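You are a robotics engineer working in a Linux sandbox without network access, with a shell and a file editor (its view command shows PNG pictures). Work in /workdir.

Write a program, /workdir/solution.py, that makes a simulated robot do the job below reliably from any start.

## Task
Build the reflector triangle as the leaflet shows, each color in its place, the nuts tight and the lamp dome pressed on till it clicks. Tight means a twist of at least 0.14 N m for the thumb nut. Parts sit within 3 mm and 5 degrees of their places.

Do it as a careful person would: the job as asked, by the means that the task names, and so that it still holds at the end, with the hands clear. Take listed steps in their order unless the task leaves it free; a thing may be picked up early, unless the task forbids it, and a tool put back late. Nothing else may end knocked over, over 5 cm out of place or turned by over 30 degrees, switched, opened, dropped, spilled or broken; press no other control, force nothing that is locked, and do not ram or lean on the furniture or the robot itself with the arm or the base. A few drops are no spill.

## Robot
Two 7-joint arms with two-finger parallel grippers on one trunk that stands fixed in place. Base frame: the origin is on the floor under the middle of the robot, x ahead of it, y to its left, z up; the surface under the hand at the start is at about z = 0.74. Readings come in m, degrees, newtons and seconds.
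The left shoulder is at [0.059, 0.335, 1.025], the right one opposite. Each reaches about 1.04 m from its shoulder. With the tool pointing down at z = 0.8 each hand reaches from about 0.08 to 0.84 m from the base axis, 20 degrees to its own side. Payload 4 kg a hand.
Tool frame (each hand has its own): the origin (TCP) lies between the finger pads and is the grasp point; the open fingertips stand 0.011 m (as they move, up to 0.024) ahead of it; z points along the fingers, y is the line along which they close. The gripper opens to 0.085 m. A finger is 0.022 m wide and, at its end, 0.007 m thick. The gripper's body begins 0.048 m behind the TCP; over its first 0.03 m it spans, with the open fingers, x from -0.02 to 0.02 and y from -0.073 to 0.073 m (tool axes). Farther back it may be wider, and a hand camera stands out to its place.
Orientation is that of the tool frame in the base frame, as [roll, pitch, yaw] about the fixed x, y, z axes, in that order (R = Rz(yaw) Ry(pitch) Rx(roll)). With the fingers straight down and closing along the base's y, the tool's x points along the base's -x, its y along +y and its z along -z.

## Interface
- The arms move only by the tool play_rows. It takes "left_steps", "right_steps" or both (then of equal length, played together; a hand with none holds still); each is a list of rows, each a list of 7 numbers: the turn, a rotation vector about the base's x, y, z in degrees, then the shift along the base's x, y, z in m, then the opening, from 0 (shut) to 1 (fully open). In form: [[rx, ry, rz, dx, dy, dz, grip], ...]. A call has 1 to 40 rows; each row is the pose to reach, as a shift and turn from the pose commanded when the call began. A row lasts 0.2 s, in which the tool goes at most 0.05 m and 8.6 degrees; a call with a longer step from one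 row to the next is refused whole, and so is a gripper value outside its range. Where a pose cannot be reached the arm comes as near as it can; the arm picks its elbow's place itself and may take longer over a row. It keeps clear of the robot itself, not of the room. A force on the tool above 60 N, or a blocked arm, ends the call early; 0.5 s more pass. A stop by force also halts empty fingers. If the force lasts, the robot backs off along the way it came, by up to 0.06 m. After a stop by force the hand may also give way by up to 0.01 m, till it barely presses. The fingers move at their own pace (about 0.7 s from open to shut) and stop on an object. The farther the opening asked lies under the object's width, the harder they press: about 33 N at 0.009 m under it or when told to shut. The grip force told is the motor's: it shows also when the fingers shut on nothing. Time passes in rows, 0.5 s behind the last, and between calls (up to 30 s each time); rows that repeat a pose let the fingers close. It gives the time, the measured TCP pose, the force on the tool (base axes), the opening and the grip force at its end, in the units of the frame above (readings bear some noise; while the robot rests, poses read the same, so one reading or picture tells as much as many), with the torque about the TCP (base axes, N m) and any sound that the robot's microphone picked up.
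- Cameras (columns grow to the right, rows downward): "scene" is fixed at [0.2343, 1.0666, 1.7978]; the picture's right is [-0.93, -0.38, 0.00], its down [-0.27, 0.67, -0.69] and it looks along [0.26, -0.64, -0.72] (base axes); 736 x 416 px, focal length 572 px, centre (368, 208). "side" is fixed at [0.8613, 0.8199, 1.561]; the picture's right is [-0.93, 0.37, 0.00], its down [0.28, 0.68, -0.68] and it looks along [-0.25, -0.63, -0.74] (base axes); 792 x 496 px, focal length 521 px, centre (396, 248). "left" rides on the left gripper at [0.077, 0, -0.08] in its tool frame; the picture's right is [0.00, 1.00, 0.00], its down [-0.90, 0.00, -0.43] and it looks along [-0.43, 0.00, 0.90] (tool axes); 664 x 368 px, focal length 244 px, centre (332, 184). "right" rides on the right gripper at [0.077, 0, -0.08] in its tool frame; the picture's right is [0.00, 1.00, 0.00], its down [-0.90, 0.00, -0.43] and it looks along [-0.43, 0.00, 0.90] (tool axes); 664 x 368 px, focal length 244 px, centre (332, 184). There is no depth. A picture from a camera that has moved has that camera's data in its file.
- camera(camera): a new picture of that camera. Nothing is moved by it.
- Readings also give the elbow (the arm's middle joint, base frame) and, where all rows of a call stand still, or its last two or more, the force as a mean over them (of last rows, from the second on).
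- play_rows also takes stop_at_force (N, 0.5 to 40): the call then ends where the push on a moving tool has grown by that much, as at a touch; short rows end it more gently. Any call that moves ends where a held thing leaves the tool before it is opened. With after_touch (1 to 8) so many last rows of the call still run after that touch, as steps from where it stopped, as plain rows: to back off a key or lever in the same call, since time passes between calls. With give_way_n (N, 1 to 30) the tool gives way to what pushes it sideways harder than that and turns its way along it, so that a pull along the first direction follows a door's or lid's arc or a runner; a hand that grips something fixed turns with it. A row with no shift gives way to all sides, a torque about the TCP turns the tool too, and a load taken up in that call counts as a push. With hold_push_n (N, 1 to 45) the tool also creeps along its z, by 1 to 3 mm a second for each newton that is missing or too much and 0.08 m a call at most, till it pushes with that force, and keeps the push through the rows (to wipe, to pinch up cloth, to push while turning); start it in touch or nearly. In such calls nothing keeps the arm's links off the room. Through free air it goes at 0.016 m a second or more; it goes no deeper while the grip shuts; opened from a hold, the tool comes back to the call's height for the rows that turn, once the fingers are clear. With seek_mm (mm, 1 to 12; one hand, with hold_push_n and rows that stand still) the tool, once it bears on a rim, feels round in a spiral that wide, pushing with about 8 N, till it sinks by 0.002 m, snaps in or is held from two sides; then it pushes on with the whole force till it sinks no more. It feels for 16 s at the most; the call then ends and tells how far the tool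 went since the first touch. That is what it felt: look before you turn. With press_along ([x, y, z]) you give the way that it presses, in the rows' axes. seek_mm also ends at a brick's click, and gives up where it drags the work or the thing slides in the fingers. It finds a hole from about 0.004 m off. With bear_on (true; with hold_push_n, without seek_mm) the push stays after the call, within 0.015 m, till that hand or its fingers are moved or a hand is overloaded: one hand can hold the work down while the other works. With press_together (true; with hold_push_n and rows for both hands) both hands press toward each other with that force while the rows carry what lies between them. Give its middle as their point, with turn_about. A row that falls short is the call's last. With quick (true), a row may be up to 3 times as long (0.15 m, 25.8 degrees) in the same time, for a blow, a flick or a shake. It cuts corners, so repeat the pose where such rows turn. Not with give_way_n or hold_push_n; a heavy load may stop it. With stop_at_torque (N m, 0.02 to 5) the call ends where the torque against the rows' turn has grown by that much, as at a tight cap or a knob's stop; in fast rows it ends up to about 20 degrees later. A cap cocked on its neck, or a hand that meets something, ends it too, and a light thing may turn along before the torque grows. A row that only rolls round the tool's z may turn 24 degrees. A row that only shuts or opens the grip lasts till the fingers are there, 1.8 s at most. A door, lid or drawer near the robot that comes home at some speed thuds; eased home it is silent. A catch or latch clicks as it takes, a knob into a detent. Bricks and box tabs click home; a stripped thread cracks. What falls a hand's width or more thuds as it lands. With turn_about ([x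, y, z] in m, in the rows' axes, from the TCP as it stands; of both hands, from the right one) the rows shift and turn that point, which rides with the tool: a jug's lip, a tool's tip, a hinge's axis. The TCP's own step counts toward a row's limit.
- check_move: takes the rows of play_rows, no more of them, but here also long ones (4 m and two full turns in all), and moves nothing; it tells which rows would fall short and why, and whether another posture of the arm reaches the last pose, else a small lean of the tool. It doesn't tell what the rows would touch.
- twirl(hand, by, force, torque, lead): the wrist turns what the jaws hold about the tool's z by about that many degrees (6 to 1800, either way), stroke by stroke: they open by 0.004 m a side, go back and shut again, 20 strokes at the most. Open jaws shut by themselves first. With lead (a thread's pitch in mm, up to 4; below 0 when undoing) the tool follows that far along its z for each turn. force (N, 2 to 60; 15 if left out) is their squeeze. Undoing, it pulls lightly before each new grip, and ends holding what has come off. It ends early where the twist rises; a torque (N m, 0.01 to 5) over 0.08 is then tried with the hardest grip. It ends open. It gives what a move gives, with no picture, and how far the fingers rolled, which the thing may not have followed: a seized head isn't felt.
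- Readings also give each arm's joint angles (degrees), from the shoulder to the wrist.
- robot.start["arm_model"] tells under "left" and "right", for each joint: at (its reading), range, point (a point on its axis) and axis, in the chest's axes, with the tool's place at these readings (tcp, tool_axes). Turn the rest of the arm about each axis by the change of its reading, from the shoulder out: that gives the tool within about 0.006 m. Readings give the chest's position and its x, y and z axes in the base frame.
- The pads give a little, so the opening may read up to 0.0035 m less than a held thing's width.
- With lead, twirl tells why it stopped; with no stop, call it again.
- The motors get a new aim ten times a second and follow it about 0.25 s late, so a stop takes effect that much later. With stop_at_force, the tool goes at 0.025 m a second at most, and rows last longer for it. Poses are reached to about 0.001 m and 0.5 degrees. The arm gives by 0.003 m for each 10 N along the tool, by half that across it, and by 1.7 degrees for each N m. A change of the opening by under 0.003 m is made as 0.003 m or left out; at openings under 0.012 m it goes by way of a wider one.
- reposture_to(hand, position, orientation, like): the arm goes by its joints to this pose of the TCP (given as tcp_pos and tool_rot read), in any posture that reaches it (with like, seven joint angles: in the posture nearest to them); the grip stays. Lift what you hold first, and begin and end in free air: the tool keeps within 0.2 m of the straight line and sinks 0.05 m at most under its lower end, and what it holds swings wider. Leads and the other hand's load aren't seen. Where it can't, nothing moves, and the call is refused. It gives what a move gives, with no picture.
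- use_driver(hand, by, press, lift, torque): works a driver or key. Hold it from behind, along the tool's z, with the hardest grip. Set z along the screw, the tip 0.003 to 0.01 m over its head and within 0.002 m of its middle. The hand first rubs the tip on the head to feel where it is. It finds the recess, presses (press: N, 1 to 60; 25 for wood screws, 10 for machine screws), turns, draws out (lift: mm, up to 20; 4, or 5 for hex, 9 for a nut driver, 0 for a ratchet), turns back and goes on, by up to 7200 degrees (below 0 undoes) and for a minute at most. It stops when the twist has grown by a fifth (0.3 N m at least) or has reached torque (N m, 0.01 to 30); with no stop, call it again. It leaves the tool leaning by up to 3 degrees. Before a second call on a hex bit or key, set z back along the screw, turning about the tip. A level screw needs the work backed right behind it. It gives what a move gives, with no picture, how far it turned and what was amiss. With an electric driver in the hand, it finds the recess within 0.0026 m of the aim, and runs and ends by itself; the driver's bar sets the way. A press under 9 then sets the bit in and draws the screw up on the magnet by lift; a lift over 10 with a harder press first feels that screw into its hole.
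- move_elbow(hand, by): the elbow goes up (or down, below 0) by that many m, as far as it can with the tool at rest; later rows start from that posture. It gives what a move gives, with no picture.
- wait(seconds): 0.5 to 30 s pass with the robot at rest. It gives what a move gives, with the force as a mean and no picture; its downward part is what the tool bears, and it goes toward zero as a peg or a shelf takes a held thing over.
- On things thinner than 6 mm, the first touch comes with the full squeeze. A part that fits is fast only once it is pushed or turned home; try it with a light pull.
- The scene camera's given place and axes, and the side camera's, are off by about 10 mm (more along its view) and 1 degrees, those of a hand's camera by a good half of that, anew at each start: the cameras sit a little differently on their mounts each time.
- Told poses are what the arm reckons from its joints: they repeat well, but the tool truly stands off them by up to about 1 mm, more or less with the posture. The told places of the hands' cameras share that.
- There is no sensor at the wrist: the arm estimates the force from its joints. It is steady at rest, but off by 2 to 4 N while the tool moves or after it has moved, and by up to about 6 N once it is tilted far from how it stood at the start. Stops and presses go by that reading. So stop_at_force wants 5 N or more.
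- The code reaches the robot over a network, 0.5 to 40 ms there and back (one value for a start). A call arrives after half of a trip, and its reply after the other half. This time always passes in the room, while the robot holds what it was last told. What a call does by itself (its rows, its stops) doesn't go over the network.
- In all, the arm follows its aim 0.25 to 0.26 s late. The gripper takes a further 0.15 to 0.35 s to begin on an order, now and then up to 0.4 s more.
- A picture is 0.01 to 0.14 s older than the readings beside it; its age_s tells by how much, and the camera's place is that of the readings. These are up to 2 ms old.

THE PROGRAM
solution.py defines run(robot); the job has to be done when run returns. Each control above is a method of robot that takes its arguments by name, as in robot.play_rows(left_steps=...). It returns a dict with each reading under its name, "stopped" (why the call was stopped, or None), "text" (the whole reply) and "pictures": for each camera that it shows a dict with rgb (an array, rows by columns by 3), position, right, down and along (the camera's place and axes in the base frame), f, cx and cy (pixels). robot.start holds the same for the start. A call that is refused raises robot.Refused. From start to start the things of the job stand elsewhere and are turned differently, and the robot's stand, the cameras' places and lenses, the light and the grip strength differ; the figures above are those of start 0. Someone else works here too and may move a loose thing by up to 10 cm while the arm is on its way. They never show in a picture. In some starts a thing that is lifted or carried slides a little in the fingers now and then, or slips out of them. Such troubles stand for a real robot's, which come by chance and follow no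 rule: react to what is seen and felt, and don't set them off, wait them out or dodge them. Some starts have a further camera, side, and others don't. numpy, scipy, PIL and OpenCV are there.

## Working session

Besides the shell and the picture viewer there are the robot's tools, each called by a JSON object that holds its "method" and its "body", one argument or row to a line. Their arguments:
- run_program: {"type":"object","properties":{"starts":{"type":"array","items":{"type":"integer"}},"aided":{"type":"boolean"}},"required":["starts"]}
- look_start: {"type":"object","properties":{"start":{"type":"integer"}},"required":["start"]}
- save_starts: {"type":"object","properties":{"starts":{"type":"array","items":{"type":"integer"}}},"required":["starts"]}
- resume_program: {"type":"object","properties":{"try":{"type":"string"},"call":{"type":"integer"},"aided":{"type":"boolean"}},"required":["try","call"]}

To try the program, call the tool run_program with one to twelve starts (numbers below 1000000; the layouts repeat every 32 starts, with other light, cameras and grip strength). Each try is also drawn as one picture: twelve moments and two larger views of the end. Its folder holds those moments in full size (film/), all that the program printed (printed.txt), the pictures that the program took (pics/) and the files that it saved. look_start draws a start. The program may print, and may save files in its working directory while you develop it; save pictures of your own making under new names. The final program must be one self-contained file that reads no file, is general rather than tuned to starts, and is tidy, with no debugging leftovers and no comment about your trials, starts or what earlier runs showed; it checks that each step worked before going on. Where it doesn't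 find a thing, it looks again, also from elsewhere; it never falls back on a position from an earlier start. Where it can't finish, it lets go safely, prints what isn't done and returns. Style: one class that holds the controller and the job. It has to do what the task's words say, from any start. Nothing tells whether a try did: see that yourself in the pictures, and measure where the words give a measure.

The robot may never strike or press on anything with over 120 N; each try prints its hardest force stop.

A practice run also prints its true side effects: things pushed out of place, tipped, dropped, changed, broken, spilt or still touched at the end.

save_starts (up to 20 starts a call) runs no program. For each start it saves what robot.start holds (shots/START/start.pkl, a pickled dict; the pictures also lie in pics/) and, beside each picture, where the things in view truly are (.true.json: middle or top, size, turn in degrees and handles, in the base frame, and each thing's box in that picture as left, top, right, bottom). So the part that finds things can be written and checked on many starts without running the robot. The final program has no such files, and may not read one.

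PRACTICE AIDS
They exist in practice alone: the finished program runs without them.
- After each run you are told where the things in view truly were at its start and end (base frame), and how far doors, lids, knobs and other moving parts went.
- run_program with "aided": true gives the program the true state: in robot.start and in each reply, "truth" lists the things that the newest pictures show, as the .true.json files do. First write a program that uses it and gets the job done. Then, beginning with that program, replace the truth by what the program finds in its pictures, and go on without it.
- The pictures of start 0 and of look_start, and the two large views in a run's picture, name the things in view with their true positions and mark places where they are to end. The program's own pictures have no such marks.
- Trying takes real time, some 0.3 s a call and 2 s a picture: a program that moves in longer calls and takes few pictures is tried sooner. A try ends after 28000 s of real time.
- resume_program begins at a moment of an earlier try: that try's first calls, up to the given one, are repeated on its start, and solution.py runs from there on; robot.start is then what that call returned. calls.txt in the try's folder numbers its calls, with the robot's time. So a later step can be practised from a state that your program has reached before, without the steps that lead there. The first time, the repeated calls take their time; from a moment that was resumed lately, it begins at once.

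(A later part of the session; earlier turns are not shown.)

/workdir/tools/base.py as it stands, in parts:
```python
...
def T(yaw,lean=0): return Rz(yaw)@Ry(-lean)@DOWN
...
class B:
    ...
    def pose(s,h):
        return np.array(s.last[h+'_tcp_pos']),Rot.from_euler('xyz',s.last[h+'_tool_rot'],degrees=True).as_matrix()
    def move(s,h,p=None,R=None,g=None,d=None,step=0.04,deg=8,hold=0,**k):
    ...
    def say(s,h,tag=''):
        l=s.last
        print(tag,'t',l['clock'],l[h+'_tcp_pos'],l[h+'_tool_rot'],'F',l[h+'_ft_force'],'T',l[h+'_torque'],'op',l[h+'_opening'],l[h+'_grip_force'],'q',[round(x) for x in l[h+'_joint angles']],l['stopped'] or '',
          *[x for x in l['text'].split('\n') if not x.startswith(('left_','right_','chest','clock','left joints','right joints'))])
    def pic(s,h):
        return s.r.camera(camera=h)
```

{"method": "run_program", "body": {
  "starts": [0,3,6],
  "aided": true
}}

```text
start 0: the program ran to its end; ended at 86 s after 57 calls; force stops 0; side effects: none; picture: runs/007_start0/film.png
truly, at the start (base frame, m): back plate middle [0.656, 0.22, 0.764], turned -90.0 degrees; white round reflector middle [0.622, -0.019, 0.758], turned -90.0 degrees; red round reflector middle [0.552, 0.048, 0.758], turned -90.0 degrees; yellow round reflector middle [0.708, -0.025, 0.758], turned -154.0 degrees; red round reflector middle [0.59, -0.184, 0.758], turned 158.0 degrees; white round reflector middle [0.378, -0.23, 0.749], turned 11.0 degrees; red round reflector middle [0.79, -0.178, 0.758], turned -141.0 degrees; yellow round reflector middle [0.552, -0.019, 0.758], turned -90.0 degrees; red round reflector middle [0.622, 0.048, 0.758], turned -90.0 degrees; white round reflector middle [0.692, 0.048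, 0.758], turned -90.0 degrees; red round reflector middle [0.552, -0.086, 0.758], turned -90.0 degrees; yellow round reflector middle [0.622, -0.086, 0.758], turned -90.0 degrees; red round reflector middle [0.715, -0.175, 0.758], turned 5.0 degrees; flasher unit middle [0.762, 0.355, 0.758], turned -90.0 degrees; orange face plate middle [0.656, 0.49, 0.765], turned -90.0 degrees; thumb nut middle [0.775, -0.007, 0.757], turned 119.0 degrees
truly, at the end (base frame, m): back plate middle [0.656, 0.22, 0.764], turned -90.0 degrees; white round reflector middle [0.623, -0.018, 0.758], turned -90.0 degrees; red round reflector middle [0.553, 0.048, 0.758], turned -90.0 degrees; yellow round reflector middle [0.708, -0.025, 0.758], turned -154.0 degrees; red round reflector middle [0.59, -0.184, 0.758], turned 158.0 degrees; white round reflector middle [0.378, -0.23, 0.749], turned 11.0 degrees; red round reflector middle [0.79, -0.178, 0.758], turned -141.0 degrees; yellow round reflector middle [0.552, -0.019, 0.758], turned -90.0 degrees; red round reflector middle [0.622, 0.048, 0.758], turned -90.0 degrees; white round reflector middle [0.692, 0.048, 0.758], turned -90.0 degrees; red round reflector middle [0.552, -0.086, 0.758], turned -90.0 degrees; yellow round reflector middle [0.622, -0.086, 0.758], turned -90.0 degrees; red round reflector middle [0.715, -0.175, 0.758], turned 5.0 degrees; flasher unit middle [0.762, 0.355, 0.758], turned -90.0 degrees; orange face plate middle [0.656, 0.49, 0.765], turned -90.0 degrees; thumb nut middle [0.775, -0.007, 0.757], turned 119.0 degrees

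G 0.027 pre 6.6 [ 0  0 19] 0 50.4 0 | grip 9.6 [ 0  0 20] 0 29.2 17 | lift 11.1 [ 0  0 19] 0 29.2 17 |  12.8 [ 0  1 20] 0 29.2 17 |  14.3 [ 0  0 20] 0 29.2 17 |  16.0 [ 0  0 19] 0 29.2 17 |  17.9 [ 0  0 20] 0 29.2 17 |  19.6 [ 0  0 20] 0 29.2 18 |  21.4 [ 0  0 20] 0 29.2 18 | 
G 0 pre 27.6 [ 0 -1 18] 0 50.0 0 | grip 30.2 [ 0  0 19] 0 29.2 33 | lift 31.9 [ 0  1 20] 0 29.2 33 |  33.6 [ 0  0 20] 0 29.2 32 |  35.3 [ 0  0 20] 0 29.2 33 |  37.0 [ 0  1 20] 0 29.2 33 |  38.7 [ 0  0 20] 0 29.2 33 |  40.4 [ 0  1 19] 0 29.2 33 |  42.3 [ 1  0 20] 0 29.2 33 | 
G 0.027 pre 48.9 [-1  1 19] 0 50.0 0 | grip 50.9 [-1  0 20] 0 29.2 17 | lift 52.4 [-1  0 20] 0 29.2 17 |  54.1 [-1  0 20] 0 29.2 17 |  55.8 [-1  0 19] 0 29.2 17 |  57.5 [-1  0 19] 0 29.2 17 |  59.0 [-1  0 19] 0 29.2 18 |  60.8 [-1  0 20] 0 29.2 18 |  62.5 [ 0  0 20] 0 29.2 17 | 
G 0 pre 68.4 [ 0  0 20] 0 50.0 0 | grip 70.6 [ 0  0 20] 0 29.2 32 | lift 72.2 [ 0  0 20] 0 29.2 32 |  73.9 [ 0  0 20] 0 29.2 33 |  75.7 [ 0  0 20] 0 29.2 33 |  77.4 [ 0  1 20] 0 29.2 33 |  79.3 [ 0  0 20] 0 29.2 32 |  81.0 [ 0  0 19] 0 29.2 33 |  82.7 [ 0  0 20] 0 29.2 33 |

start 3: the program ran to its end; ended at 87 s after 57 calls; force stops 0; side effects: none; picture: runs/007_start3/film.png
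truly, at the start (base frame, m): back plate middle [0.606, 0.27, 0.764], turned -90.0 degrees; white round reflector middle [0.572, 0.031, 0.758], turned -90.0 degrees; red round reflector middle [0.502, 0.098, 0.758], turned -90.0 degrees; yellow round reflector middle [0.771, -0.147, 0.755], turned 146.0 degrees; red round reflector middle [0.572, -0.192, 0.749], turned 130.0 degrees; white round reflector middle [0.43, -0.129, 0.753], turned -115.0 degrees; red round reflector middle [0.65, -0.129, 0.758], turned -60.0 degrees; yellow round reflector middle [0.502, 0.031, 0.758], turned -90.0 degrees; red round reflector middle [0.572, 0.098, 0.758], turned -90.0 degrees; white round reflector middle [0.642, 0.098, 0.758], turned -90.0 degrees; red round reflector middle [0.347, -0.046, 0.749], turned 27.0 degrees; yellow round reflector middle [0.56, -0.038, 0.758], turned -164.0 degrees; red round reflector middle [0.631, -0.044, 0.758], turned -24.0 degrees; flasher unit middle [0.712, 0.405, 0.758], turned -90.0 degrees; orange face plate middle [0.487, 0.547, 0.762], turned 90.0 degrees; thumb nut middle [0.735, 0.068, 0.757], turned 44.0 degrees
truly, at the end (base frame, m): back plate middle [0.606, 0.27, 0.764], turned -90.0 degrees; white round reflector middle [0.573, 0.03, 0.758], turned -91.0 degrees; red round reflector middle [0.501, 0.097, 0.758], turned -90.0 degrees; yellow round reflector middle [0.771, -0.147, 0.755], turned 146.0 degrees; red round reflector middle [0.572, -0.192, 0.749], turned 130.0 degrees; white round reflector middle [0.43, -0.129, 0.753], turned -115.0 degrees; red round reflector middle [0.65, -0.129, 0.758], turned -60.0 degrees; yellow round reflector middle [0.502, 0.031, 0.758], turned -90.0 degrees; red round reflector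 middle [0.571, 0.098, 0.758], turned -90.0 degrees; white round reflector middle [0.642, 0.098, 0.758], turned -90.0 degrees; red round reflector middle [0.347, -0.046, 0.749], turned 27.0 degrees; yellow round reflector middle [0.56, -0.038, 0.758], turned -164.0 degrees; red round reflector middle [0.631, -0.044, 0.758], turned -24.0 degrees; flasher unit middle [0.712, 0.405, 0.758], turned -90.0 degrees; orange face plate middle [0.487, 0.547, 0.762], turned 90.0 degrees; thumb nut middle [0.735, 0.068, 0.757], turned 44.0 degrees

G 0.027 pre 8.0 [ 0  1 19] 0 50.5 0 | grip 10.2 [ 1 -1 19] 0 29.3 18 | lift 11.9 [ 1  0 20] 0 29.3 18 |  13.6 [ 1  0 19] 0 29.3 17 |  15.3 [ 0 -1 19] 0 29.3 18 |  17.0 [ 1  0 20] 0 29.3 17 |  18.7 [ 1 -1 19] 0 29.3 17 |  20.4 [ 1 -1 20] 0 29.3 17 |  22.1 [ 0 -1 20] 0 29.3 18 | 
G 0 pre 29.2 [ 0  0 19] 0 49.9 0 | grip 31.5 [ 0  0 19] 0 29.3 37 | lift 33.1 [ 0  0 19] 0 29.3 37 |  34.8 [ 0  0 19] 0 29.3 37 |  36.4 [ 1  0 19] 0 29.3 37 |  38.1 [ 0 -1 19] 0 29.3 37 |  39.8 [ 1 -1 19] 0 29.3 37 |  41.5 [ 1  0 19] 0 29.3 37 |  43.2 [ 0  0 19] 0 29.3 37 | 
G 0.027 pre 49.7 [-1  0 19] 0 49.6 0 | grip 52.2 [ 0  0 19] 0 29.3 18 | lift 53.7 [ 0  0 19] 0 29.3 17 |  55.4 [ 0 -1 19] 0 29.3 18 |  56.9 [ 0 -1 20] 0 29.3 18 |  58.6 [ 0  0 20] 0 29.3 18 |  60.1 [ 0 -1 20] 0 29.3 18 |  61.8 [-1  0 20] 0 29.3 18 |  63.4 [ 0 -1 20] 0 29.3 18 | 
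G 0 pre 69.6 [ 0  0 19] 0 49.9 0 | grip 71.8 [ 0 -1 19] 0 29.3 37 | lift 73.3 [ 0 -1 20] 0 29.3 37 |  75.0 [ 0  0 19] 0 29.3 37 |  76.5 [-1 -1 20] 0 29.3 37 |  78.3 [ 0  0 20] 0 29.3 36 |  80.0 [ 0  0 19] 0 29.3 36 |  81.7 [ 0  0 19] 0 29.3 37 |  83.4 [-1 -1 19] 0 29.3 37 |

start 6: the program ran to its end; ended at 85 s after 57 calls; force stops 0; side effects: none; picture: runs/007_start6/film.png
truly, at the start (base frame, m): back plate middle [0.606, 0.22, 0.764], turned -90.0 degrees; white round reflector middle [0.578, -0.03, 0.758], turned 46.0 degrees; red round reflector middle [0.502, 0.048, 0.758], turned -90.0 degrees; yellow round reflector middle [0.774, -0.145, 0.756], turned -62.0 degrees; red round reflector middle [0.483, -0.196, 0.756], turned 121.0 degrees; white round reflector middle [0.558, -0.261, 0.749], turned -25.0 degrees; red round reflector middle [0.642, -0.019, 0.758], turned -90.0 degrees; yellow round reflector middle [0.502, -0.019, 0.758], turned -90.0 degrees; red round reflector middle [0.572, 0.048, 0.758], turned -90.0 degrees; white round reflector middle [0.642, 0.058, 0.758], turned -19.0 degrees; red round reflector middle [0.502, -0.086, 0.758], turned -90.0 degrees; yellow round reflector middle [0.572, -0.086, 0.758], turned -90.0 degrees; red round reflector middle [0.787, -0.067, 0.749], turned -29.0 degrees; flasher unit middle [0.712, 0.355, 0.758], turned -90.0 degrees; orange face plate middle [0.476, 0.511, 0.761], turned 79.0 degrees; thumb nut middle [0.702, 0.019, 0.757], turned -157.0 degrees
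truly, at the end (base frame, m): back plate middle [0.606, 0.22, 0.764], turned -90.0 degrees; white round reflector middle [0.578, -0.019, 0.758], turned 45.0 degrees; red round reflector middle [0.502, 0.047, 0.758], turned -90.0 degrees; yellow round reflector middle [0.774, -0.145, 0.755], turned -62.0 degrees; red round reflector middle [0.483, -0.196, 0.756], turned 120.0 degrees; white round reflector middle [0.558, -0.261, 0.749], turned -25.0 degrees; red round reflector middle [0.642, -0.019, 0.758], turned -90.0 degrees; yellow round reflector middle [0.502, -0.019, 0.758], turned -90.0 degrees; red round reflector middle [0.572, 0.047, 0.758], turned -90.0 degrees; white round reflector middle [0.642, 0.058, 0.758], turned -19.0 degrees; red round reflector middle [0.502, -0.086, 0.758], turned -90.0 degrees; yellow round reflector middle [0.572, -0.086, 0.758], turned -90.0 degrees; red round reflector middle [0.787, -0.067, 0.749], turned -29.0 degrees; flasher unit middle [0.712, 0.355, 0.758], turned -90.0 degrees; orange face plate middle [0.476, 0.511, 0.761], turned 79.0 degrees; thumb nut middle [0.702, 0.019, 0.757], turned -157.0 degrees

G 0.027 pre 5.6 [ 0 -1 19] 0 50.4 0 | grip 8.1 [ 0 -1 19] 0 29.2 18 | lift 9.6 [ 0 -1 19] 0 29.2 18 |  11.3 [ 0  0 19] 0 29.2 18 |  12.9 [ 0  0 19] 0 29.2 17 |  14.6 [ 0  0 19] 0 29.2 17 |  16.1 [ 0  0 20] 0 29.2 17 |  17.8 [ 0  0 19] 0 29.2 17 |  19.7 [ 0  0 20] 0 29.2 17 | 
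G 0 pre 26.3 [ 0  0 18] 0 50.0 0 | grip 28.5 [ 0 -1 19] 0 29.2 32 | lift 30.2 [-1  0 19] 0 29.2 33 |  31.9 [-1  0 19] 0 29.2 33 |  33.6 [-1  0 20] 0 29.2 33 |  35.4 [ 0  0 19] 0 29.2 33 |  36.9 [ 0 -1 20] 0 29.2 33 |  38.6 [ 0 -1 20] 0 29.2 32 |  40.3 [-1  0 19] 0 29.2 33 | 
G 0.027 pre 46.8 [-1  0 19] 0 50.0 0 | grip 49.2 [ 0  0 20] 0 29.2 17 | lift 50.7 [ 0  0 20] 0 29.2 17 |  52.5 [-1  0 19] 0 29.2 18 |  54.0 [ 0  0 19] 0 29.2 18 |  55.7 [-1  0 20] 0 29.2 17 |  57.2 [ 0  0 20] 0 29.2 18 |  59.0 [ 0  0 20] 0 29.2 18 |  60.7 [ 0  0 19] 0 29.2 18 | 
G 0 pre 66.7 [ -6 -11  19] 0 50.0 0 | grip 69.2 [-6  0 20] 0 28.8 32 | lift 70.7 [-6  0 19] 0 28.8 32 |  72.4 [-6  0 19] 0 28.8 33 |  74.3 [-6  0 20] 0 28.8 33 |  76.0 [-6  0 19] 0 28.8 33 |  77.7 [-6  0 20] 0 28.8 32 |  79.4 [-6  0 20] 0 28.8 33 |  81.3 [-6  0 20] 0 28.8 32 |
```

```bash
cd /workdir
cat tools/base.py > solution.py; cat >> solution.py <<'E'
def run(robot):
    b=B(robot);h='left'
    log=open('log.txt','w')
    b.move('right',[0.4,-0.4,1.0])
    def rel(i,tag=''):
        p,R=b.pose(h)
        t=b.last['truth'][i]
        x=[x[:20] for x in b.last['text'].split('\n') if not x.startswith(('left_','right_','chest','clock','left joints','right joints'))]
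        print(tag,*((np.array(t['centre'])-p)@R*1000).round(0).astype(int),'t%d'%t['tilt'],round(b.last[h+'_opening']*1000,1),*x,end=' |',file=log,flush=True)
        return b.last['stopped']
    for k in range(24):
        hard=k%2; high=k//2%2; lean=20*(k//4%2)
        th=b.last['truth']
        c=[i for i,t in enumerate(th) if 'refl' in t['name'] and t['tilt']<3 and np.hypot(t['centre'][0]-0.059,t['centre'][1]-0.335)<0.69]
        i=c[k%len(c)];c=np.array(th[i]['centre'])
        R=T(0,lean);q=c+[0,0,-0.004+0.003*(lean>0)]-R[:,2]*0.0228
        b.move(h,q+[0,0,0.05],R,g=0.045/0.085);b.move(h,q,R,step=0.01,hold=1);print('\n',b.last['clock'],'hard',hard,'high',high,'lean',lean,end=' ',file=log)
        if k>=8: b.move(h,g=0.034/0.085)
        b.move(h,g=0 if hard else 0.027/0.085);rel(i)
        b.move(h,d=[0,0,0.12 if high else 0.04],step=0.02)
        if not rel(i):
          z=b.pose(h)[0][2]
          for p,RR in (([0.4,0.1,z],T(110)),([0.4,0.2,z],T(220)),([0.4,0.1,z],T(110)),([*q[:2],z],R)):
            b.move(h,p,RR)
            if rel(i): break
          else: b.move(h,q+[0,0,0.001],R,step=0.01)
        b.move(h,g=0.045/0.085);b.move(h,d=[0,0,0.05])
        if b.last['left_joint angles'][6]<0: b.move(h,R=T(110))
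E
```

```text
(no output)
```

{"method": "run_program", "body": {
  "starts": [0,3],
  "aided": true
}}

```text
start 0: the program ran to its end; ended at 562 s after 269 calls; force stops 0; side effects: none; picture: runs/008_start0/film.png
truly, at the start (base frame, m): back plate middle [0.656, 0.22, 0.764], turned -90.0 degrees; white round reflector middle [0.622, -0.019, 0.758], turned -90.0 degrees; red round reflector middle [0.552, 0.048, 0.758], turned -90.0 degrees; yellow round reflector middle [0.708, -0.025, 0.758], turned -154.0 degrees; red round reflector middle [0.59, -0.184, 0.758], turned 158.0 degrees; white round reflector middle [0.378, -0.23, 0.749], turned 11.0 degrees; red round reflector middle [0.79, -0.178, 0.758], turned -141.0 degrees; yellow round reflector middle [0.552, -0.019, 0.758], turned -90.0 degrees; red round reflector middle [0.622, 0.048, 0.758], turned -90.0 degrees; white round reflector middle [0.692, 0.048, 0.758], turned -90.0 degrees; red round reflector middle [0.552, -0.086, 0.758], turned -90.0 degrees; yellow round reflector middle [0.622, -0.086, 0.758], turned -90.0 degrees; red round reflector middle [0.715, -0.175, 0.758], turned 5.0 degrees; flasher unit middle [0.762, 0.355, 0.758], turned -90.0 degrees; orange face plate middle [0.656, 0.49, 0.765], turned -90.0 degrees; thumb nut middle [0.775, -0.007, 0.757], turned 119.0 degrees
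truly, at the end (base frame, m): back plate middle [0.656, 0.22, 0.764], turned -90.0 degrees; white round reflector middle [0.418, 0.099, 0.749], turned 14.0 degrees; red round reflector middle [0.553, 0.051, 0.758], turned -90.0 degrees; yellow round reflector middle [0.708, -0.025, 0.758], turned -154.0 degrees; red round reflector middle [0.59, -0.184, 0.758], turned 158.0 degrees; white round reflector middle [0.416, 0.195, 0.749], turned -147.0 degrees; red round reflector middle [0.79, -0.178, 0.758], turned -141.0 degrees; yellow round reflector middle [0.472, 0.021, 0.721], turned -90.0 degrees; red round reflector middle [0.32, 0.121, 0.749], turned 119.0 degrees; white round reflector middle [0.692, 0.048, 0.758], turned -90.0 degrees; red round reflector middle [0.551, -0.086, 0.758], turned -91.0 degrees; yellow round reflector middle [0.622, -0.086, 0.758], turned -90.0 degrees; red round reflector middle [0.715, -0.175, 0.758], turned 5.0 degrees; flasher unit middle [0.762, 0.355, 0.758], turned -90.0 degrees; orange face plate middle [0.656, 0.49, 0.765], turned -90.0 degrees; thumb nut middle [0.775, -0.007, 0.757], turned 119.0 degrees

start 3: the program ran to its end; ended at 486 s after 245 calls; force stops 0; side effects: none; picture: runs/008_start3/film.png
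truly, at the start (base frame, m): back plate middle [0.606, 0.27, 0.764], turned -90.0 degrees; white round reflector middle [0.572, 0.031, 0.758], turned -90.0 degrees; red round reflector middle [0.502, 0.098, 0.758], turned -90.0 degrees; yellow round reflector middle [0.771, -0.147, 0.755], turned 146.0 degrees; red round reflector middle [0.572, -0.192, 0.749], turned 130.0 degrees; white round reflector middle [0.43, -0.129, 0.753], turned -115.0 degrees; red round reflector middle [0.65, -0.129, 0.758], turned -60.0 degrees; yellow round reflector middle [0.502, 0.031, 0.758], turned -90.0 degrees; red round reflector middle [0.572, 0.098, 0.758], turned -90.0 degrees; white round reflector middle [0.642, 0.098, 0.758], turned -90.0 degrees; red round reflector middle [0.347, -0.046, 0.749], turned 27.0 degrees; yellow round reflector middle [0.56, -0.038, 0.758], turned -164.0 degrees; red round reflector middle [0.631, -0.044, 0.758], turned -24.0 degrees; flasher unit middle [0.712, 0.405, 0.758], turned -90.0 degrees; orange face plate middle [0.487, 0.547, 0.762], turned 90.0 degrees; thumb nut middle [0.735, 0.068, 0.757], turned 44.0 degrees
truly, at the end (base frame, m): back plate middle [0.606, 0.27, 0.764], turned -90.0 degrees; white round reflector middle [0.421, 0.088, 0.749], turned -1.0 degrees; red round reflector middle [0.386, 0.096, 0.749], turned -18.0 degrees; yellow round reflector middle [0.771, -0.148, 0.755], turned 146.0 degrees; red round reflector middle [0.572, -0.192, 0.749], turned 130.0 degrees; white round reflector middle [0.429, -0.129, 0.753], turned -115.0 degrees; red round reflector middle [0.65, -0.129, 0.758], turned -60.0 degrees; yellow round reflector middle [0.48, 0.05, 0.758], turned -72.0 degrees; red round reflector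 middle [0.588, 0.131, 0.758], turned -84.0 degrees; white round reflector middle [0.557, 0.099, 0.758], turned -45.0 degrees; red round reflector middle [0.349, -0.048, 0.749], turned 26.0 degrees; yellow round reflector middle [0.561, -0.04, 0.758], turned -173.0 degrees; red round reflector middle [0.63, -0.046, 0.758], turned -24.0 degrees; flasher unit middle [0.712, 0.405, 0.758], turned -90.0 degrees; orange face plate middle [0.487, 0.547, 0.762], turned 90.0 degrees; thumb nut middle [0.735, 0.068, 0.757], turned 44.0 degrees
```

```bash
cd /workdir; cat runs/008*/log.txt
```

```text
 6.0 hard 0 high 0 lean 0  0 0 20 t0 29.2 | 0 0 20 t0 29.2 | -1 0 19 t0 29.2 | 0 0 20 t0 29.2 | -1 0 20 t0 29.2 | 0 0 20 t0 29.2 |
 28.0 hard 1 high 0 lean 0  0 0 20 t0 29.2 | 0 0 20 t0 29.2 | 0 0 20 t0 29.2 | 0 0 20 t0 29.2 | 0 0 20 t0 29.2 | 0 1 19 t0 29.2 |
 52.8 hard 0 high 1 lean 0  -1 0 20 t0 29.2 | -1 0 20 t1 29.2 | -1 0 20 t0 29.2 | 0 0 20 t0 29.2 | 0 -1 20 t0 29.2 | 0 0 20 t0 29.2 |
 78.0 hard 1 high 1 lean 0  0 0 20 t0 29.2 | 1 0 20 t0 29.2 | 0 0 20 t0 29.2 | 1 0 20 t0 29.2 | 1 0 19 t0 29.2 | 1 0 19 t0 29.2 |
 102.6 hard 0 high 0 lean 20  -1 0 23 t0 28.4 | -1 0 22 t0 28.4 | -1 0 23 t20 28.4 | -1 0 23 t20 28.4 | -1 0 23 t19 28.4 | -1 0 23 t1 28.4 |
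 125.2 hard 1 high 0 lean 20  -1 0 23 t0 28.4 | -1 0 23 t1 28.4 | -2 0 23 t19 28.4 | -1 0 23 t19 28.4 | -1 -1 23 t19 28.4 | -1 0 23 t1 28.4 |
 148.4 hard 0 high 1 lean 20  -1 0 23 t0 28.4 | -1 0 22 t0 28.4 | -1 -1 22 t20 28.4 | 21 9 149 t0 17.6 heard: thud stopped in row 3 (le |
 164.8 hard 1 high 1 lean 20  0 0 23 t1 28.4 | 0 0 23 t1 28.4 | 0 0 22 t18 28.4 | 1 0 23 t19 28.4 | 1 -1 22 t18 28.4 | 0 0 22 t2 28.4 |
 192.2 hard 0 high 0 lean 0  0 0 20 t0 29.2 | 1 0 20 t0 29.2 | 1 0 20 t0 29.2 | 1 0 20 t0 29.2 | 1 0 20 t0 29.2 | 0 0 20 t0 29.2 |
 216.5 hard 1 high 0 lean 0  1 1 20 t0 29.2 | 1 0 19 t0 29.2 | 0 -1 20 t0 29.2 | 1 0 20 t0 29.2 | 0 0 20 t0 29.2 | 0 0 19 t0 29.2 |
 239.9 hard 0 high 1 lean 0  2 0 20 t0 29.2 | 2 0 20 t0 29.2 | 1 0 19 t0 29.2 | 1 0 19 t1 29.2 | 1 -1 19 t0 29.2 | 1 1 19 t0 29.2 |
 266.1 hard 1 high 1 lean 0  1 0 20 t0 29.2 | 1 0 20 t0 29.2 | 0 0 20 t0 29.2 | 1 0 19 t0 29.2 | 1 -1 19 t0 29.2 | 0 0 20 t1 29.2 |
 292.5 hard 0 high 0 lean 20  -1 0 23 t0 28.4 | -1 0 23 t0 28.4 | -1 -1 23 t20 28.4 | 0 0 22 t20 28.4 | -1 -1 23 t19 28.4 | -1 1 23 t1 28.4 |
 316.0 hard 1 high 0 lean 20  -1 1 23 t0 28.4 | -1 0 22 t1 28.4 | -1 0 22 t20 28.4 | 0 -1 22 t19 28.4 | 0 0 23 t19 28.4 | -1 0 22 t1 28.4 |
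 340.1 hard 0 high 1 lean 20  0 0 23 t0 28.4 | 1 0 23 t0 28.4 | 0 -1 22 t20 28.4 | 14 8 141 t0 18.8 heard: thud stopped in row 14 (l |
 360.5 hard 1 high 1 lean 20  0 0 23 t1 28.4 | 0 1 23 t1 28.4 | 0 0 23 t19 28.4 | 0 0 22 t19 28.4 | 0 0 22 t19 28.4 | 0 0 22 t2 28.4 |
 386.2 hard 0 high 0 lean 0  0 0 20 t0 29.2 | 0 0 20 t0 29.2 | 0 0 23 t1 28.4 | -53 61 69 t180 27.2 stopped in row 3 (le |
 402.1 hard 1 high 0 lean 0  0 0 19 t0 29.2 | -1 0 20 t0 29.2 | 0 0 20 t0 29.2 | 0 -1 20 t0 29.2 | 0 0 20 t0 29.2 | -1 0 20 t0 29.2 |
 426.1 hard 0 high 1 lean 0  0 1 20 t0 29.2 | -1 0 20 t0 29.2 | 0 0 20 t0 29.2 | 0 0 20 t0 29.2 | -1 0 19 t0 29.2 | -1 -1 20 t0 29.2 |
 451.0 hard 1 high 1 lean 0  0 0 20 t0 29.2 | 0 0 20 t0 29.2 | 0 0 20 t0 29.2 | 1 0 19 t0 29.2 | 0 0 20 t0 29.2 | 0 0 19 t0 29.2 |
 477.4 hard 0 high 0 lean 20  0 0 23 t0 28.4 | 0 0 23 t0 28.4 | 0 -1 23 t19 28.4 | 0 0 23 t20 28.4 | -1 0 22 t19 28.4 | 0 0 23 t1 28.4 |
 501.8 hard 1 high 0 lean 20  -1 0 23 t1 28.4 | -1 0 23 t1 28.4 | -1 0 22 t19 28.4 | -1 0 23 t19 28.4 | -1 -1 22 t19 28.4 | -1 1 22 t2 28.4 |
 525.8 hard 0 high 1 lean 20  -1 0 23 t0 28.4 | -1 0 23 t0 28.4 | -1 0 23 t20 28.4 | 0 0 23 t20 28.4 | 0 0 22 t19 28.4 | 0 0 23 t1 28.4 |
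 554.0 hard 1 high 1 lean 20  1 0 23 t1 28.4 | 0 0 22 t1 28.4 | 44 -5 146 t179 0.0 heard: thud stopped in row 8 (le |
 7.6 hard 0 high 0 lean 0  0 0 19 t0 29.3 | 0 -1 20 t0 29.3 | 0 0 19 t0 29.3 | -1 1 20 t0 29.3 | 0 0 19 t0 29.3 | 0 0 19 t0 29.3 |
 30.7 hard 1 high 0 lean 0  0 0 20 t0 29.3 | 0 0 19 t0 29.3 | 6 40 68 t0 15.7 stopped in row 11 (l |
 43.1 hard 0 high 1 lean 0  -1 -1 19 t0 29.3 | 0 0 19 t0 29.3 | -5 -13 138 t0 27.3 heard: thud stopped in row 5 (le |
 53.4 hard 1 high 1 lean 0  0 0 19 t0 29.3 | 0 -1 19 t0 29.3 | 1 0 22 t0 28.4 | 0 0 22 t0 28.4 | 1 1 23 t0 28.4 | 0 -1 23 t0 28.4 |
 78.4 hard 0 high 0 lean 20  -1 -1 22 t0 28.4 | 13 -1 60 t0 26.7 stopped in row 3 (le |
 87.7 hard 1 high 0 lean 20  0 0 23 t0 28.4 | 0 0 22 t0 28.4 | 1 0 22 t20 28.4 | 0 0 23 t20 28.4 | 0 0 23 t19 28.4 | 0 0 23 t1 28.4 |
 110.8 hard 0 high 1 lean 20  0 -1 22 t0 28.4 | 0 0 22 t1 28.4 | 0 0 22 t19 28.4 | 0 0 22 t20 28.4 | 0 1 22 t19 28.4 | -1 0 22 t1 28.4 |
 134.9 hard 1 high 1 lean 20  -1 0 23 t0 28.4 | 0 -1 22 t0 28.4 | 0 0 22 t20 28.4 | 1 0 23 t20 28.4 | 0 1 23 t20 28.4 | 1 -1 27 t1 27.3 |
 160.3 hard 0 high 0 lean 0  1 -1 19 t0 29.3 | 1 0 20 t0 29.3 | 15 -15 69 t0 26.7 stopped in row 14 (l |
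 173.7 hard 1 high 0 lean 0  0 0 19 t0 29.3 | 0 -1 19 t0 29.3 | 1 0 19 t1 29.3 | -1 1 20 t0 29.3 | 1 0 20 t0 29.3 | 0 0 20 t0 29.3 |
 196.5 hard 0 high 1 lean 0  0 0 20 t0 28.7 | 1 4 140 t0 26.4 stopped in row 6 (le |
 205.7 hard 1 high 1 lean 0  0 -1 19 t0 29.3 | -1 0 19 t0 29.3 | -1 -1 19 t0 29.3 | -1 1 19 t0 29.3 | 0 0 19 t0 29.3 | -1 0 20 t0 29.3 |
 230.8 hard 0 high 0 lean 20  -1 -1 22 t0 28.4 | 14 -2 59 t0 27.3 stopped in row 3 (le |
 239.8 hard 1 high 0 lean 20  -1 0 23 t0 28.4 | 0 0 23 t0 28.4 | 0 0 22 t19 28.4 | 0 0 23 t20 28.4 | -1 0 22 t20 28.4 | -1 -1 22 t1 28.4 |
 263.6 hard 0 high 1 lean 20  -1 0 23 t0 36.8 stopped in row 1 (le | 38 -2 136 t0 27.3 heard: thud | 189 -105 142 t0 27.3 | -28 289 142 t0 27.3 | 189 -106 142 t0 27.3 | 37 -4 136 t0 27.3 |
 291.4 hard 1 high 1 lean 20  0 -1 23 t0 28.4 | 1 -1 23 t0 28.4 | 1 1 23 t20 28.4 | 1 1 23 t20 28.4 | 1 1 23 t20 28.4 | 1 0 22 t1 28.4 |
 317.9 hard 0 high 0 lean 0  0 0 19 t0 29.3 | 0 -1 19 t0 29.3 | 1 0 19 t0 29.3 | 1 1 19 t0 29.3 | 1 0 19 t0 29.3 | 0 0 20 t0 29.3 |
 341.3 hard 1 high 0 lean 0  0 0 19 t0 29.3 | 0 0 19 t0 29.3 | 0 0 20 t0 29.3 | 0 0 19 t0 29.3 | 0 0 20 t0 29.3 | 0 0 19 t0 29.3 |
 364.7 hard 0 high 1 lean 0  0 0 19 t0 29.3 | 0 0 20 t0 29.3 | 0 1 20 t0 29.3 | 0 0 19 t0 29.3 | 0 0 19 t0 29.3 | 0 -1 20 t0 29.3 |
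 390.4 hard 1 high 1 lean 0  1 -1 19 t0 29.3 | 1 -1 19 t0 29.3 | 1 0 21 t0 28.7 | 0 0 21 t0 28.7 | 1 0 22 t0 28.7 | 1 0 22 t0 28.7 |
 416.3 hard 0 high 0 lean 20  -2 0 22 t0 28.4 | -1 0 22 t0 28.4 | -11 -23 66 t0 27.3 stopped in row 7 (le |
 428.2 hard 1 high 0 lean 20  -1 0 22 t0 28.4 | -1 0 22 t0 28.4 | -1 -1 22 t19 28.4 | -1 0 22 t20 28.4 | 0 0 23 t19 28.4 | -1 0 22 t1 28.4 |
 453.1 hard 0 high 1 lean 20  0 0 23 t0 28.4 | 39 -1 115 t0 27.3 stopped in row 6 (le |
 463.1 hard 1 high 1 lean 20  -1 -1 22 t0 28.4 | -1 0 22 t0 28.4 | 0 0 23 t20 28.4 | -1 0 22 t20 28.4 | -1 0 22 t19 28.4 | 0 -1 23 t1 28.4 |
```

```bash
cd /workdir
cat tools/base.py > solution.py; cat >> solution.py <<'E'
def run(robot):
    import sys
    sys.stdout=open('log.txt','w',buffering=1)
    b=B(robot);h='left'
    b.move('right',[0.4,-0.4,1.0])
    C=np.array([0.6266,0.2205,0])
    def pick(p,z,R,w):
        q=np.array([*p,z])-R[:,2]*0.0228
        b.move(h,q+[0,0,0.05],R,g=(w+0.016)/0.085);b.move(h,q,R,step=0.01,hold=1)
        b.move(h,g=0);b.say(h,'grip');b.pic(h);b.move(h,d=[0,0,0.045],step=0.015)
    def put(p,z,R,up=0.006):
        q=np.array([*p[:2],z])-R[:,2]*0.0228
        b.move(h,[*q[:2],b.pose(h)[0][2]],R);b.move(h,q+[0,0,up],R,step=0.01);b.say(h,'over');b.pic(h)
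        b.move(h,d=[0,0,-up-0.004],step=0.002,stop_at_force=7);b.say(h,'down')
    def tr(*n): print([(t['centre'],t['tilt'],t['yaw'],t['foot_top_z']) for t in [b.last['truth'][i] for i in n]])
    def rel(w): b.move(h,g=(w+0.008)/0.085);b.move(h,d=[0,0,0.05],step=0.015);b.pic(h)
    R=T(0)
    pick([0.5516,0.0485],0.754,R,0.03);put(C+[-0.0577,0.05,0],0.758,R);tr(0,2);rel(0.03);tr(0,2)
    pick([0.6216,0.0485],0.754,R,0.03);put(C+[-0.0577+0.0022,-0.05,0],0.758,R);tr(0,8);rel(0.03);tr(0,8)
    R=T(30)
    pick([0.7616,0.3555],0.755,R,0.031);put(C,0.759,R);rel(0.031);tr(0,13)
    pick([0.6266,0.4907],0.764,R,0.043);put(C,0.764,R,0.028);tr(0,14);rel(0.043);tr(0,14)
    R=T(0,20)
    pick([0.7738,-0.007],0.756,R,0.022);put([0.55,0.05],0.756,R);rel(0.022);tr(15)
    R=T(0)
    pick([0.55,0.05],0.755,R,0.022);put(C+[-0.024,-0.0416,0],0.778,R,0.012);tr(15)
    b.pic(h)
    for i in range(3):
        b.last=robot.twirl(hand=h,by=1800,lead=1.0,torque=0.2,force=25);b.say(h,'twirl');tr(0,14,15);b.pic(h)
        if 'twist' in b.last['text']: break
    rel(0.022)
    R=T(0,10)
    pick([0.762,0.0963],0.754,R,0.049);put(C,0.768,R,0.016);b.pic(h)
    b.move(h,hold=15,hold_push_n=40,press_along=[0,0,-1]);b.say(h,'press');b.pic(h)
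    rel(0.049);tr(0,14,15)
E
```

```text
(no output)
```

{"method": "run_program", "body": {
  "starts": [0],
  "aided": true
}}

```text
start 0: the program ran to its end; ended at 134 s after 95 calls; force stops 0; side effects: none; picture: runs/009_start0/film.png
truly, at the start (base frame, m): back plate middle [0.656, 0.22, 0.764], turned -90.0 degrees; white round reflector middle [0.622, -0.019, 0.758], turned -90.0 degrees; red round reflector middle [0.552, 0.048, 0.758], turned -90.0 degrees; yellow round reflector middle [0.708, -0.025, 0.758], turned -154.0 degrees; red round reflector middle [0.59, -0.184, 0.758], turned 158.0 degrees; white round reflector middle [0.378, -0.23, 0.749], turned 11.0 degrees; red round reflector middle [0.79, -0.178, 0.758], turned -141.0 degrees; yellow round reflector middle [0.552, -0.019, 0.758], turned -90.0 degrees; red round reflector middle [0.622, 0.048, 0.758], turned -90.0 degrees; white round reflector middle [0.692, 0.048, 0.758], turned -90.0 degrees; red round reflector middle [0.552, -0.086, 0.758], turned -90.0 degrees; yellow round reflector middle [0.622, -0.086, 0.758], turned -90.0 degrees; red round reflector middle [0.715, -0.175, 0.758], turned 5.0 degrees; flasher unit middle [0.762, 0.355, 0.758], turned -90.0 degrees; orange face plate middle [0.656, 0.49, 0.765], turned -90.0 degrees; thumb nut middle [0.775, -0.007, 0.757], turned 119.0 degrees
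truly, at the end (base frame, m): back plate middle [0.656, 0.22, 0.764], turned -90.0 degrees; white round reflector middle [0.622, -0.019, 0.758], turned -90.0 degrees; red round reflector middle [0.569, 0.271, 0.763], turned -90.0 degrees; yellow round reflector middle [0.708, -0.025, 0.758], turned -154.0 degrees; red round reflector middle [0.59, -0.184, 0.758], turned 158.0 degrees; white round reflector middle [0.378, -0.23, 0.749], turned 11.0 degrees; red round reflector middle [0.79, -0.178, 0.758], turned -141.0 degrees; yellow round reflector middle [0.552, -0.019, 0.758], turned -90.0 degrees; red round reflector middle [0.569, 0.17, 0.763], turned -87.0 degrees; white round reflector middle [0.692, 0.048, 0.758], turned -90.0 degrees; red round reflector middle [0.552, -0.086, 0.758], turned -90.0 degrees; yellow round reflector middle [0.622, -0.086, 0.758], turned -90.0 degrees; red round reflector middle [0.715, -0.175, 0.758], turned 5.0 degrees; flasher unit middle [0.627, 0.22, 0.763], turned -90.0 degrees; orange face plate middle [0.657, 0.221, 0.768], turned -90.0 degrees; thumb nut middle [0.637, 0.176, 0.773], turned -150.0 degrees
```

```bash
cd /workdir; sed -E 's/ T \[[^]]*\]//; s/ q \[[^]]*\]//' runs/009*/log.txt; ls runs/009*/pics | grep png | xargs
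```

```text
grip t 8.4 [0.5518, 0.0485, 0.7776] [-179.9, 0.1, 180.0] F [-0.6, -0.9, 1.8] op 0.0292 33.1 
over t 15.0 [0.5677, 0.271, 0.7874] [179.9, 0.0, 179.9] F [-0.9, -1.4, 0.2] op 0.0292 32.4 
down t 16.8 [0.5685, 0.2706, 0.7828] [179.9, 0.0, -180.0] F [-0.2, -0.4, 1.7] op 0.0292 32.7 stopped in row 6 (left hand): the force on the tool changed by as much as was asked; the commanded pose now lies on the row's line, as far along as the tool got stopped in row 6 (left hand): the force on the tool changed by as much as was asked; the commanded pose now lies on the row's line, as far along as the tool got
[([0.656, 0.22, 0.764], 0, -90.0, [0.749, 0.78]), ([0.569, 0.271, 0.763], 0, -90.0, [0.754, 0.772])]
[([0.656, 0.22, 0.764], 0, -90.0, [0.749, 0.78]), ([0.569, 0.271, 0.763], 0, -90.0, [0.754, 0.772])]
grip t 24.6 [0.6215, 0.0489, 0.7779] [-179.7, 0.3, 179.9] F [-1.6, -0.9, 2.0] op 0.0292 32.4 
over t 28.6 [0.5719, 0.1699, 0.792] [180.0, 0.6, 179.8] F [-3.6, 3.2, 12.6] op 0.028 32.8 
down t 30.0 [0.5717, 0.1698, 0.792] [180.0, 0.7, 179.7] F [-0.3, 0.6, 1.7] op 0.028 32.8 stopped in row 4 (left hand): the force on the tool changed by as much as was asked; the commanded pose now lies on the row's line, as far along as the tool got stopped in row 4 (left hand): the force on the tool changed by as much as was asked; the commanded pose now lies on the row's line, as far along as the tool got
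[([0.656, 0.22, 0.764], 0, -90.0, [0.749, 0.78]), ([0.573, 0.17, 0.768], 2, -89.0, [0.758, 0.777])]
[([0.656, 0.22, 0.764], 0, -90.0, [0.749, 0.78]), ([0.569, 0.17, 0.763], 0, -87.0, [0.754, 0.772])]
grip t 38.0 [0.762, 0.3559, 0.7781] [-179.9, 0.3, -150.2] F [-0.9, -0.8, -0.1] op 0.0308 32.9 
over t 42.4 [0.6269, 0.2199, 0.7883] [179.9, 0.0, -150.2] F [0.6, -0.3, 0.0] op 0.0308 33.1 
down t 44.1 [0.6273, 0.22, 0.7832] [179.9, 0.0, -150.1] F [0.1, -0.9, 1.7] op 0.0308 33.2 stopped in row 6 (left hand): the force on the tool changed by as much as was asked; the commanded pose now lies on the row's line, as far along as the tool got stopped in row 6 (left hand): the force on the tool changed by as much as was asked; the commanded pose now lies on the row's line, as far along as the tool got
[([0.656, 0.22, 0.764], 0, -90.0, [0.749, 0.78]), ([0.627, 0.22, 0.763], 0, -90.0, [0.754, 0.771])]
grip t 51.7 [0.6268, 0.4907, 0.7879] [179.8, 0.1, -150.1] F [-1.2, -1.6, 1.6] op 0.0428 32.7 
over t 55.8 [0.6266, 0.2205, 0.8146] [-179.7, -0.1, -149.8] F [-1.3, -0.7, -0.1] op 0.0428 31.9 
down t 59.6 [0.6271, 0.2206, 0.7907] [179.8, 0.1, -149.6] F [-1.9, 0.2, 1.5] op 0.0428 32.3 stopped in row 16 (left hand): the force on the tool changed by as much as was asked; the commanded pose now lies on the row's line, as far along as the tool got stopped in row 16 (left hand): the force on the tool changed by as much as was asked; the commanded pose now lies on the row's line, as far along as the tool got
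[([0.656, 0.22, 0.764], 0, -90.0, [0.749, 0.78]), ([0.656, 0.221, 0.768], 0, -90.0, [0.759, 0.777])]
[([0.656, 0.22, 0.764], 0, -90.0, [0.749, 0.78]), ([0.656, 0.221, 0.768], 0, -90.0, [0.76, 0.777])]
grip t 68.3 [0.7665, -0.0072, 0.7773] [179.9, 20.0, 179.7] F [0.5, -0.8, 0.3] op 0.022 32.9 
over t 72.8 [0.5419, 0.0495, 0.7837] [-179.7, 20.1, -179.7] F [-0.4, -2.0, -0.6] op 0.022 32.8 
down t 74.7 [0.5425, 0.0497, 0.7771] [-179.7, 20.1, -179.6] F [-1.7, -0.8, 1.6] op 0.022 33.2 stopped in row 6 (left hand): the force on the tool changed by as much as was asked; the commanded pose now lies on the row's line, as far along as the tool got stopped in row 6 (left hand): the force on the tool changed by as much as was asked; the commanded pose now lies on the row's line, as far along as the tool got
[([0.551, 0.05, 0.757], 0, 120.0, [0.749, 0.765])]
grip t 81.9 [0.5491, 0.0509, 0.7777] [-179.8, 0.0, 179.9] F [-0.9, -1.9, 1.0] op 0.022 33.3 
over t 85.4 [0.6029, 0.1784, 0.8124] [179.6, 0.3, 179.8] F [0.0, -1.6, 1.3] op 0.0216 32.9 
down t 87.3 [0.6026, 0.1789, 0.8079] [179.6, 0.3, 179.8] F [-0.3, -1.0, 1.1] op 0.0216 32.9 stopped in row 6 (left hand): the force on the tool changed by as much as was asked; the commanded pose now lies on the row's line, as far along as the tool got stopped in row 6 (left hand): the force on the tool changed by as much as was asked; the commanded pose now lies on the row's line, as far along as the tool got
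[([0.605, 0.179, 0.788], 0, 102.0, [0.78, 0.796])]
twirl t 105.8 [0.6032, 0.1791, 0.8052] [-179.4, 0.1, -30.3] F [0.1, -1.1, 0.5] op 0.0 26.5 the grip shut on nothing fingers rolled: 30.0 strokes: 1 stopped: the grip shut on nothing
[([0.656, 0.22, 0.764], 0, -90.0, [0.749, 0.78]), ([0.656, 0.221, 0.768], 0, -90.0, [0.76, 0.777]), ([0.634, 0.183, 0.774], 90, -142.0, [0.759, 0.788])]
twirl t 107.8 [0.6031, 0.1791, 0.8052] [-179.4, 0.1, -30.3] F [-0.1, -0.9, 0.5] op 0.0 25.9 the jaws are shut, and hold nothing fingers rolled: 0.0 strokes: 0 stopped: the jaws are shut, and hold nothing
[([0.656, 0.22, 0.764], 0, -90.0, [0.749, 0.78]), ([0.656, 0.221, 0.768], 0, -90.0, [0.76, 0.777]), ([0.634, 0.183, 0.774], 90, -142.0, [0.759, 0.788])]
twirl t 109.9 [0.6031, 0.1791, 0.8052] [-179.5, 0.1, -30.3] F [-0.2, -0.9, 0.6] op 0.0 26.3 the jaws are shut, and hold nothing fingers rolled: 0.0 strokes: 0 stopped: the jaws are shut, and hold nothing
[([0.656, 0.22, 0.764], 0, -90.0, [0.749, 0.78]), ([0.656, 0.221, 0.768], 0, -90.0, [0.76, 0.777]), ([0.634, 0.183, 0.774], 90, -142.0, [0.759, 0.788])]
grip t 120.2 [0.7582, 0.0968, 0.7766] [-179.8, 10.0, 179.8] F [0.6, -1.7, 0.8] op 0.0488 32.7 
over t 125.4 [0.6214, 0.2214, 0.8065] [179.9, 10.2, -179.7] F [-1.2, -0.4, -0.4] op 0.0488 32.8 
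down t 127.0 [0.6222, 0.2209, 0.804] [180.0, 10.2, -179.7] F [-0.4, -1.6, 0.5] op 0.0488 32.3 stopped in row 5 (left hand): the force on the tool changed by as much as was asked; the commanded pose now lies on the row's line, as far along as the tool got stopped in row 5 (left hand): the force on the tool changed by as much as was asked; the commanded pose now lies on the row's line, as far along as the tool got
press t 130.7 [0.6274, 0.2205, 0.7969] [-179.4, 11.9, -179.7] F [-8.6, 2.5, 40.5] op 0.0492 33.0 
[([0.656, 0.22, 0.764], 0, -90.0, [0.749, 0.78]), ([0.657, 0.221, 0.768], 0, -90.0, [0.76, 0.777]), ([0.637, 0.176, 0.773], 93, -150.0, [0.759, 0.788])]
000_left.png 000_right.png 000_scene.png 000_side.png 006_left.png 011_left.png 016_left.png 021_left.png 025_left.png 030_left.png 035_left.png 040_left.png 044_left.png 049_left.png 054_left.png 059_left.png 064_left.png 069_left.png 073_left.png 078_left.png 083_left.png 085_left.png 088_left.png 090_left.png 092_left.png 096_left.png 101_left.png 106_left.png 108_left.png 110_left.png 114_left.png
```

```bash
cd /workdir
python3 -c "
import cv2,numpy as np
ims=[cv2.imread(f'runs/009_start0/pics/{n}_left.png')[130:310,202:462] for n in ['011','025','078','083','085','101','106','110','114']]
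M=np.vstack([np.hstack(ims[:3]),np.hstack(ims[3:6]),np.hstack(ims[6:])])
M=(255*(M/255.)**0.65).astype(np.uint8)
cv2.imwrite('tmp/m.png',cv2.resize(M,None,fx=2.2,fy=2.2,interpolation=cv2.INTER_CUBIC))"; grep -nE "^(6[0-9]|7[0-2]|8[5-9]|9[0-2]) " runs/009_start0/calls.txt | cut -d: -f2 | xargs
```

```text
60 77.6 s play_rows 61 77.6 s camera 62 78.9 s play_rows 63 80.6 s play_rows 64 81.9 s play_rows 65 81.9 s camera 66 83.2 s play_rows 67 84.5 s play_rows 68 85.4 s play_rows 69 85.5 s camera 70 87.3 s play_rows 71 87.3 s camera 72 105.8 s twirl 85 121.5 s play_rows 86 123.8 s play_rows 87 125.4 s play_rows 88 125.5 s camera 89 127.0 s play_rows 90 127.0 s camera 91 130.7 s play_rows 92 130.7 s camera
```

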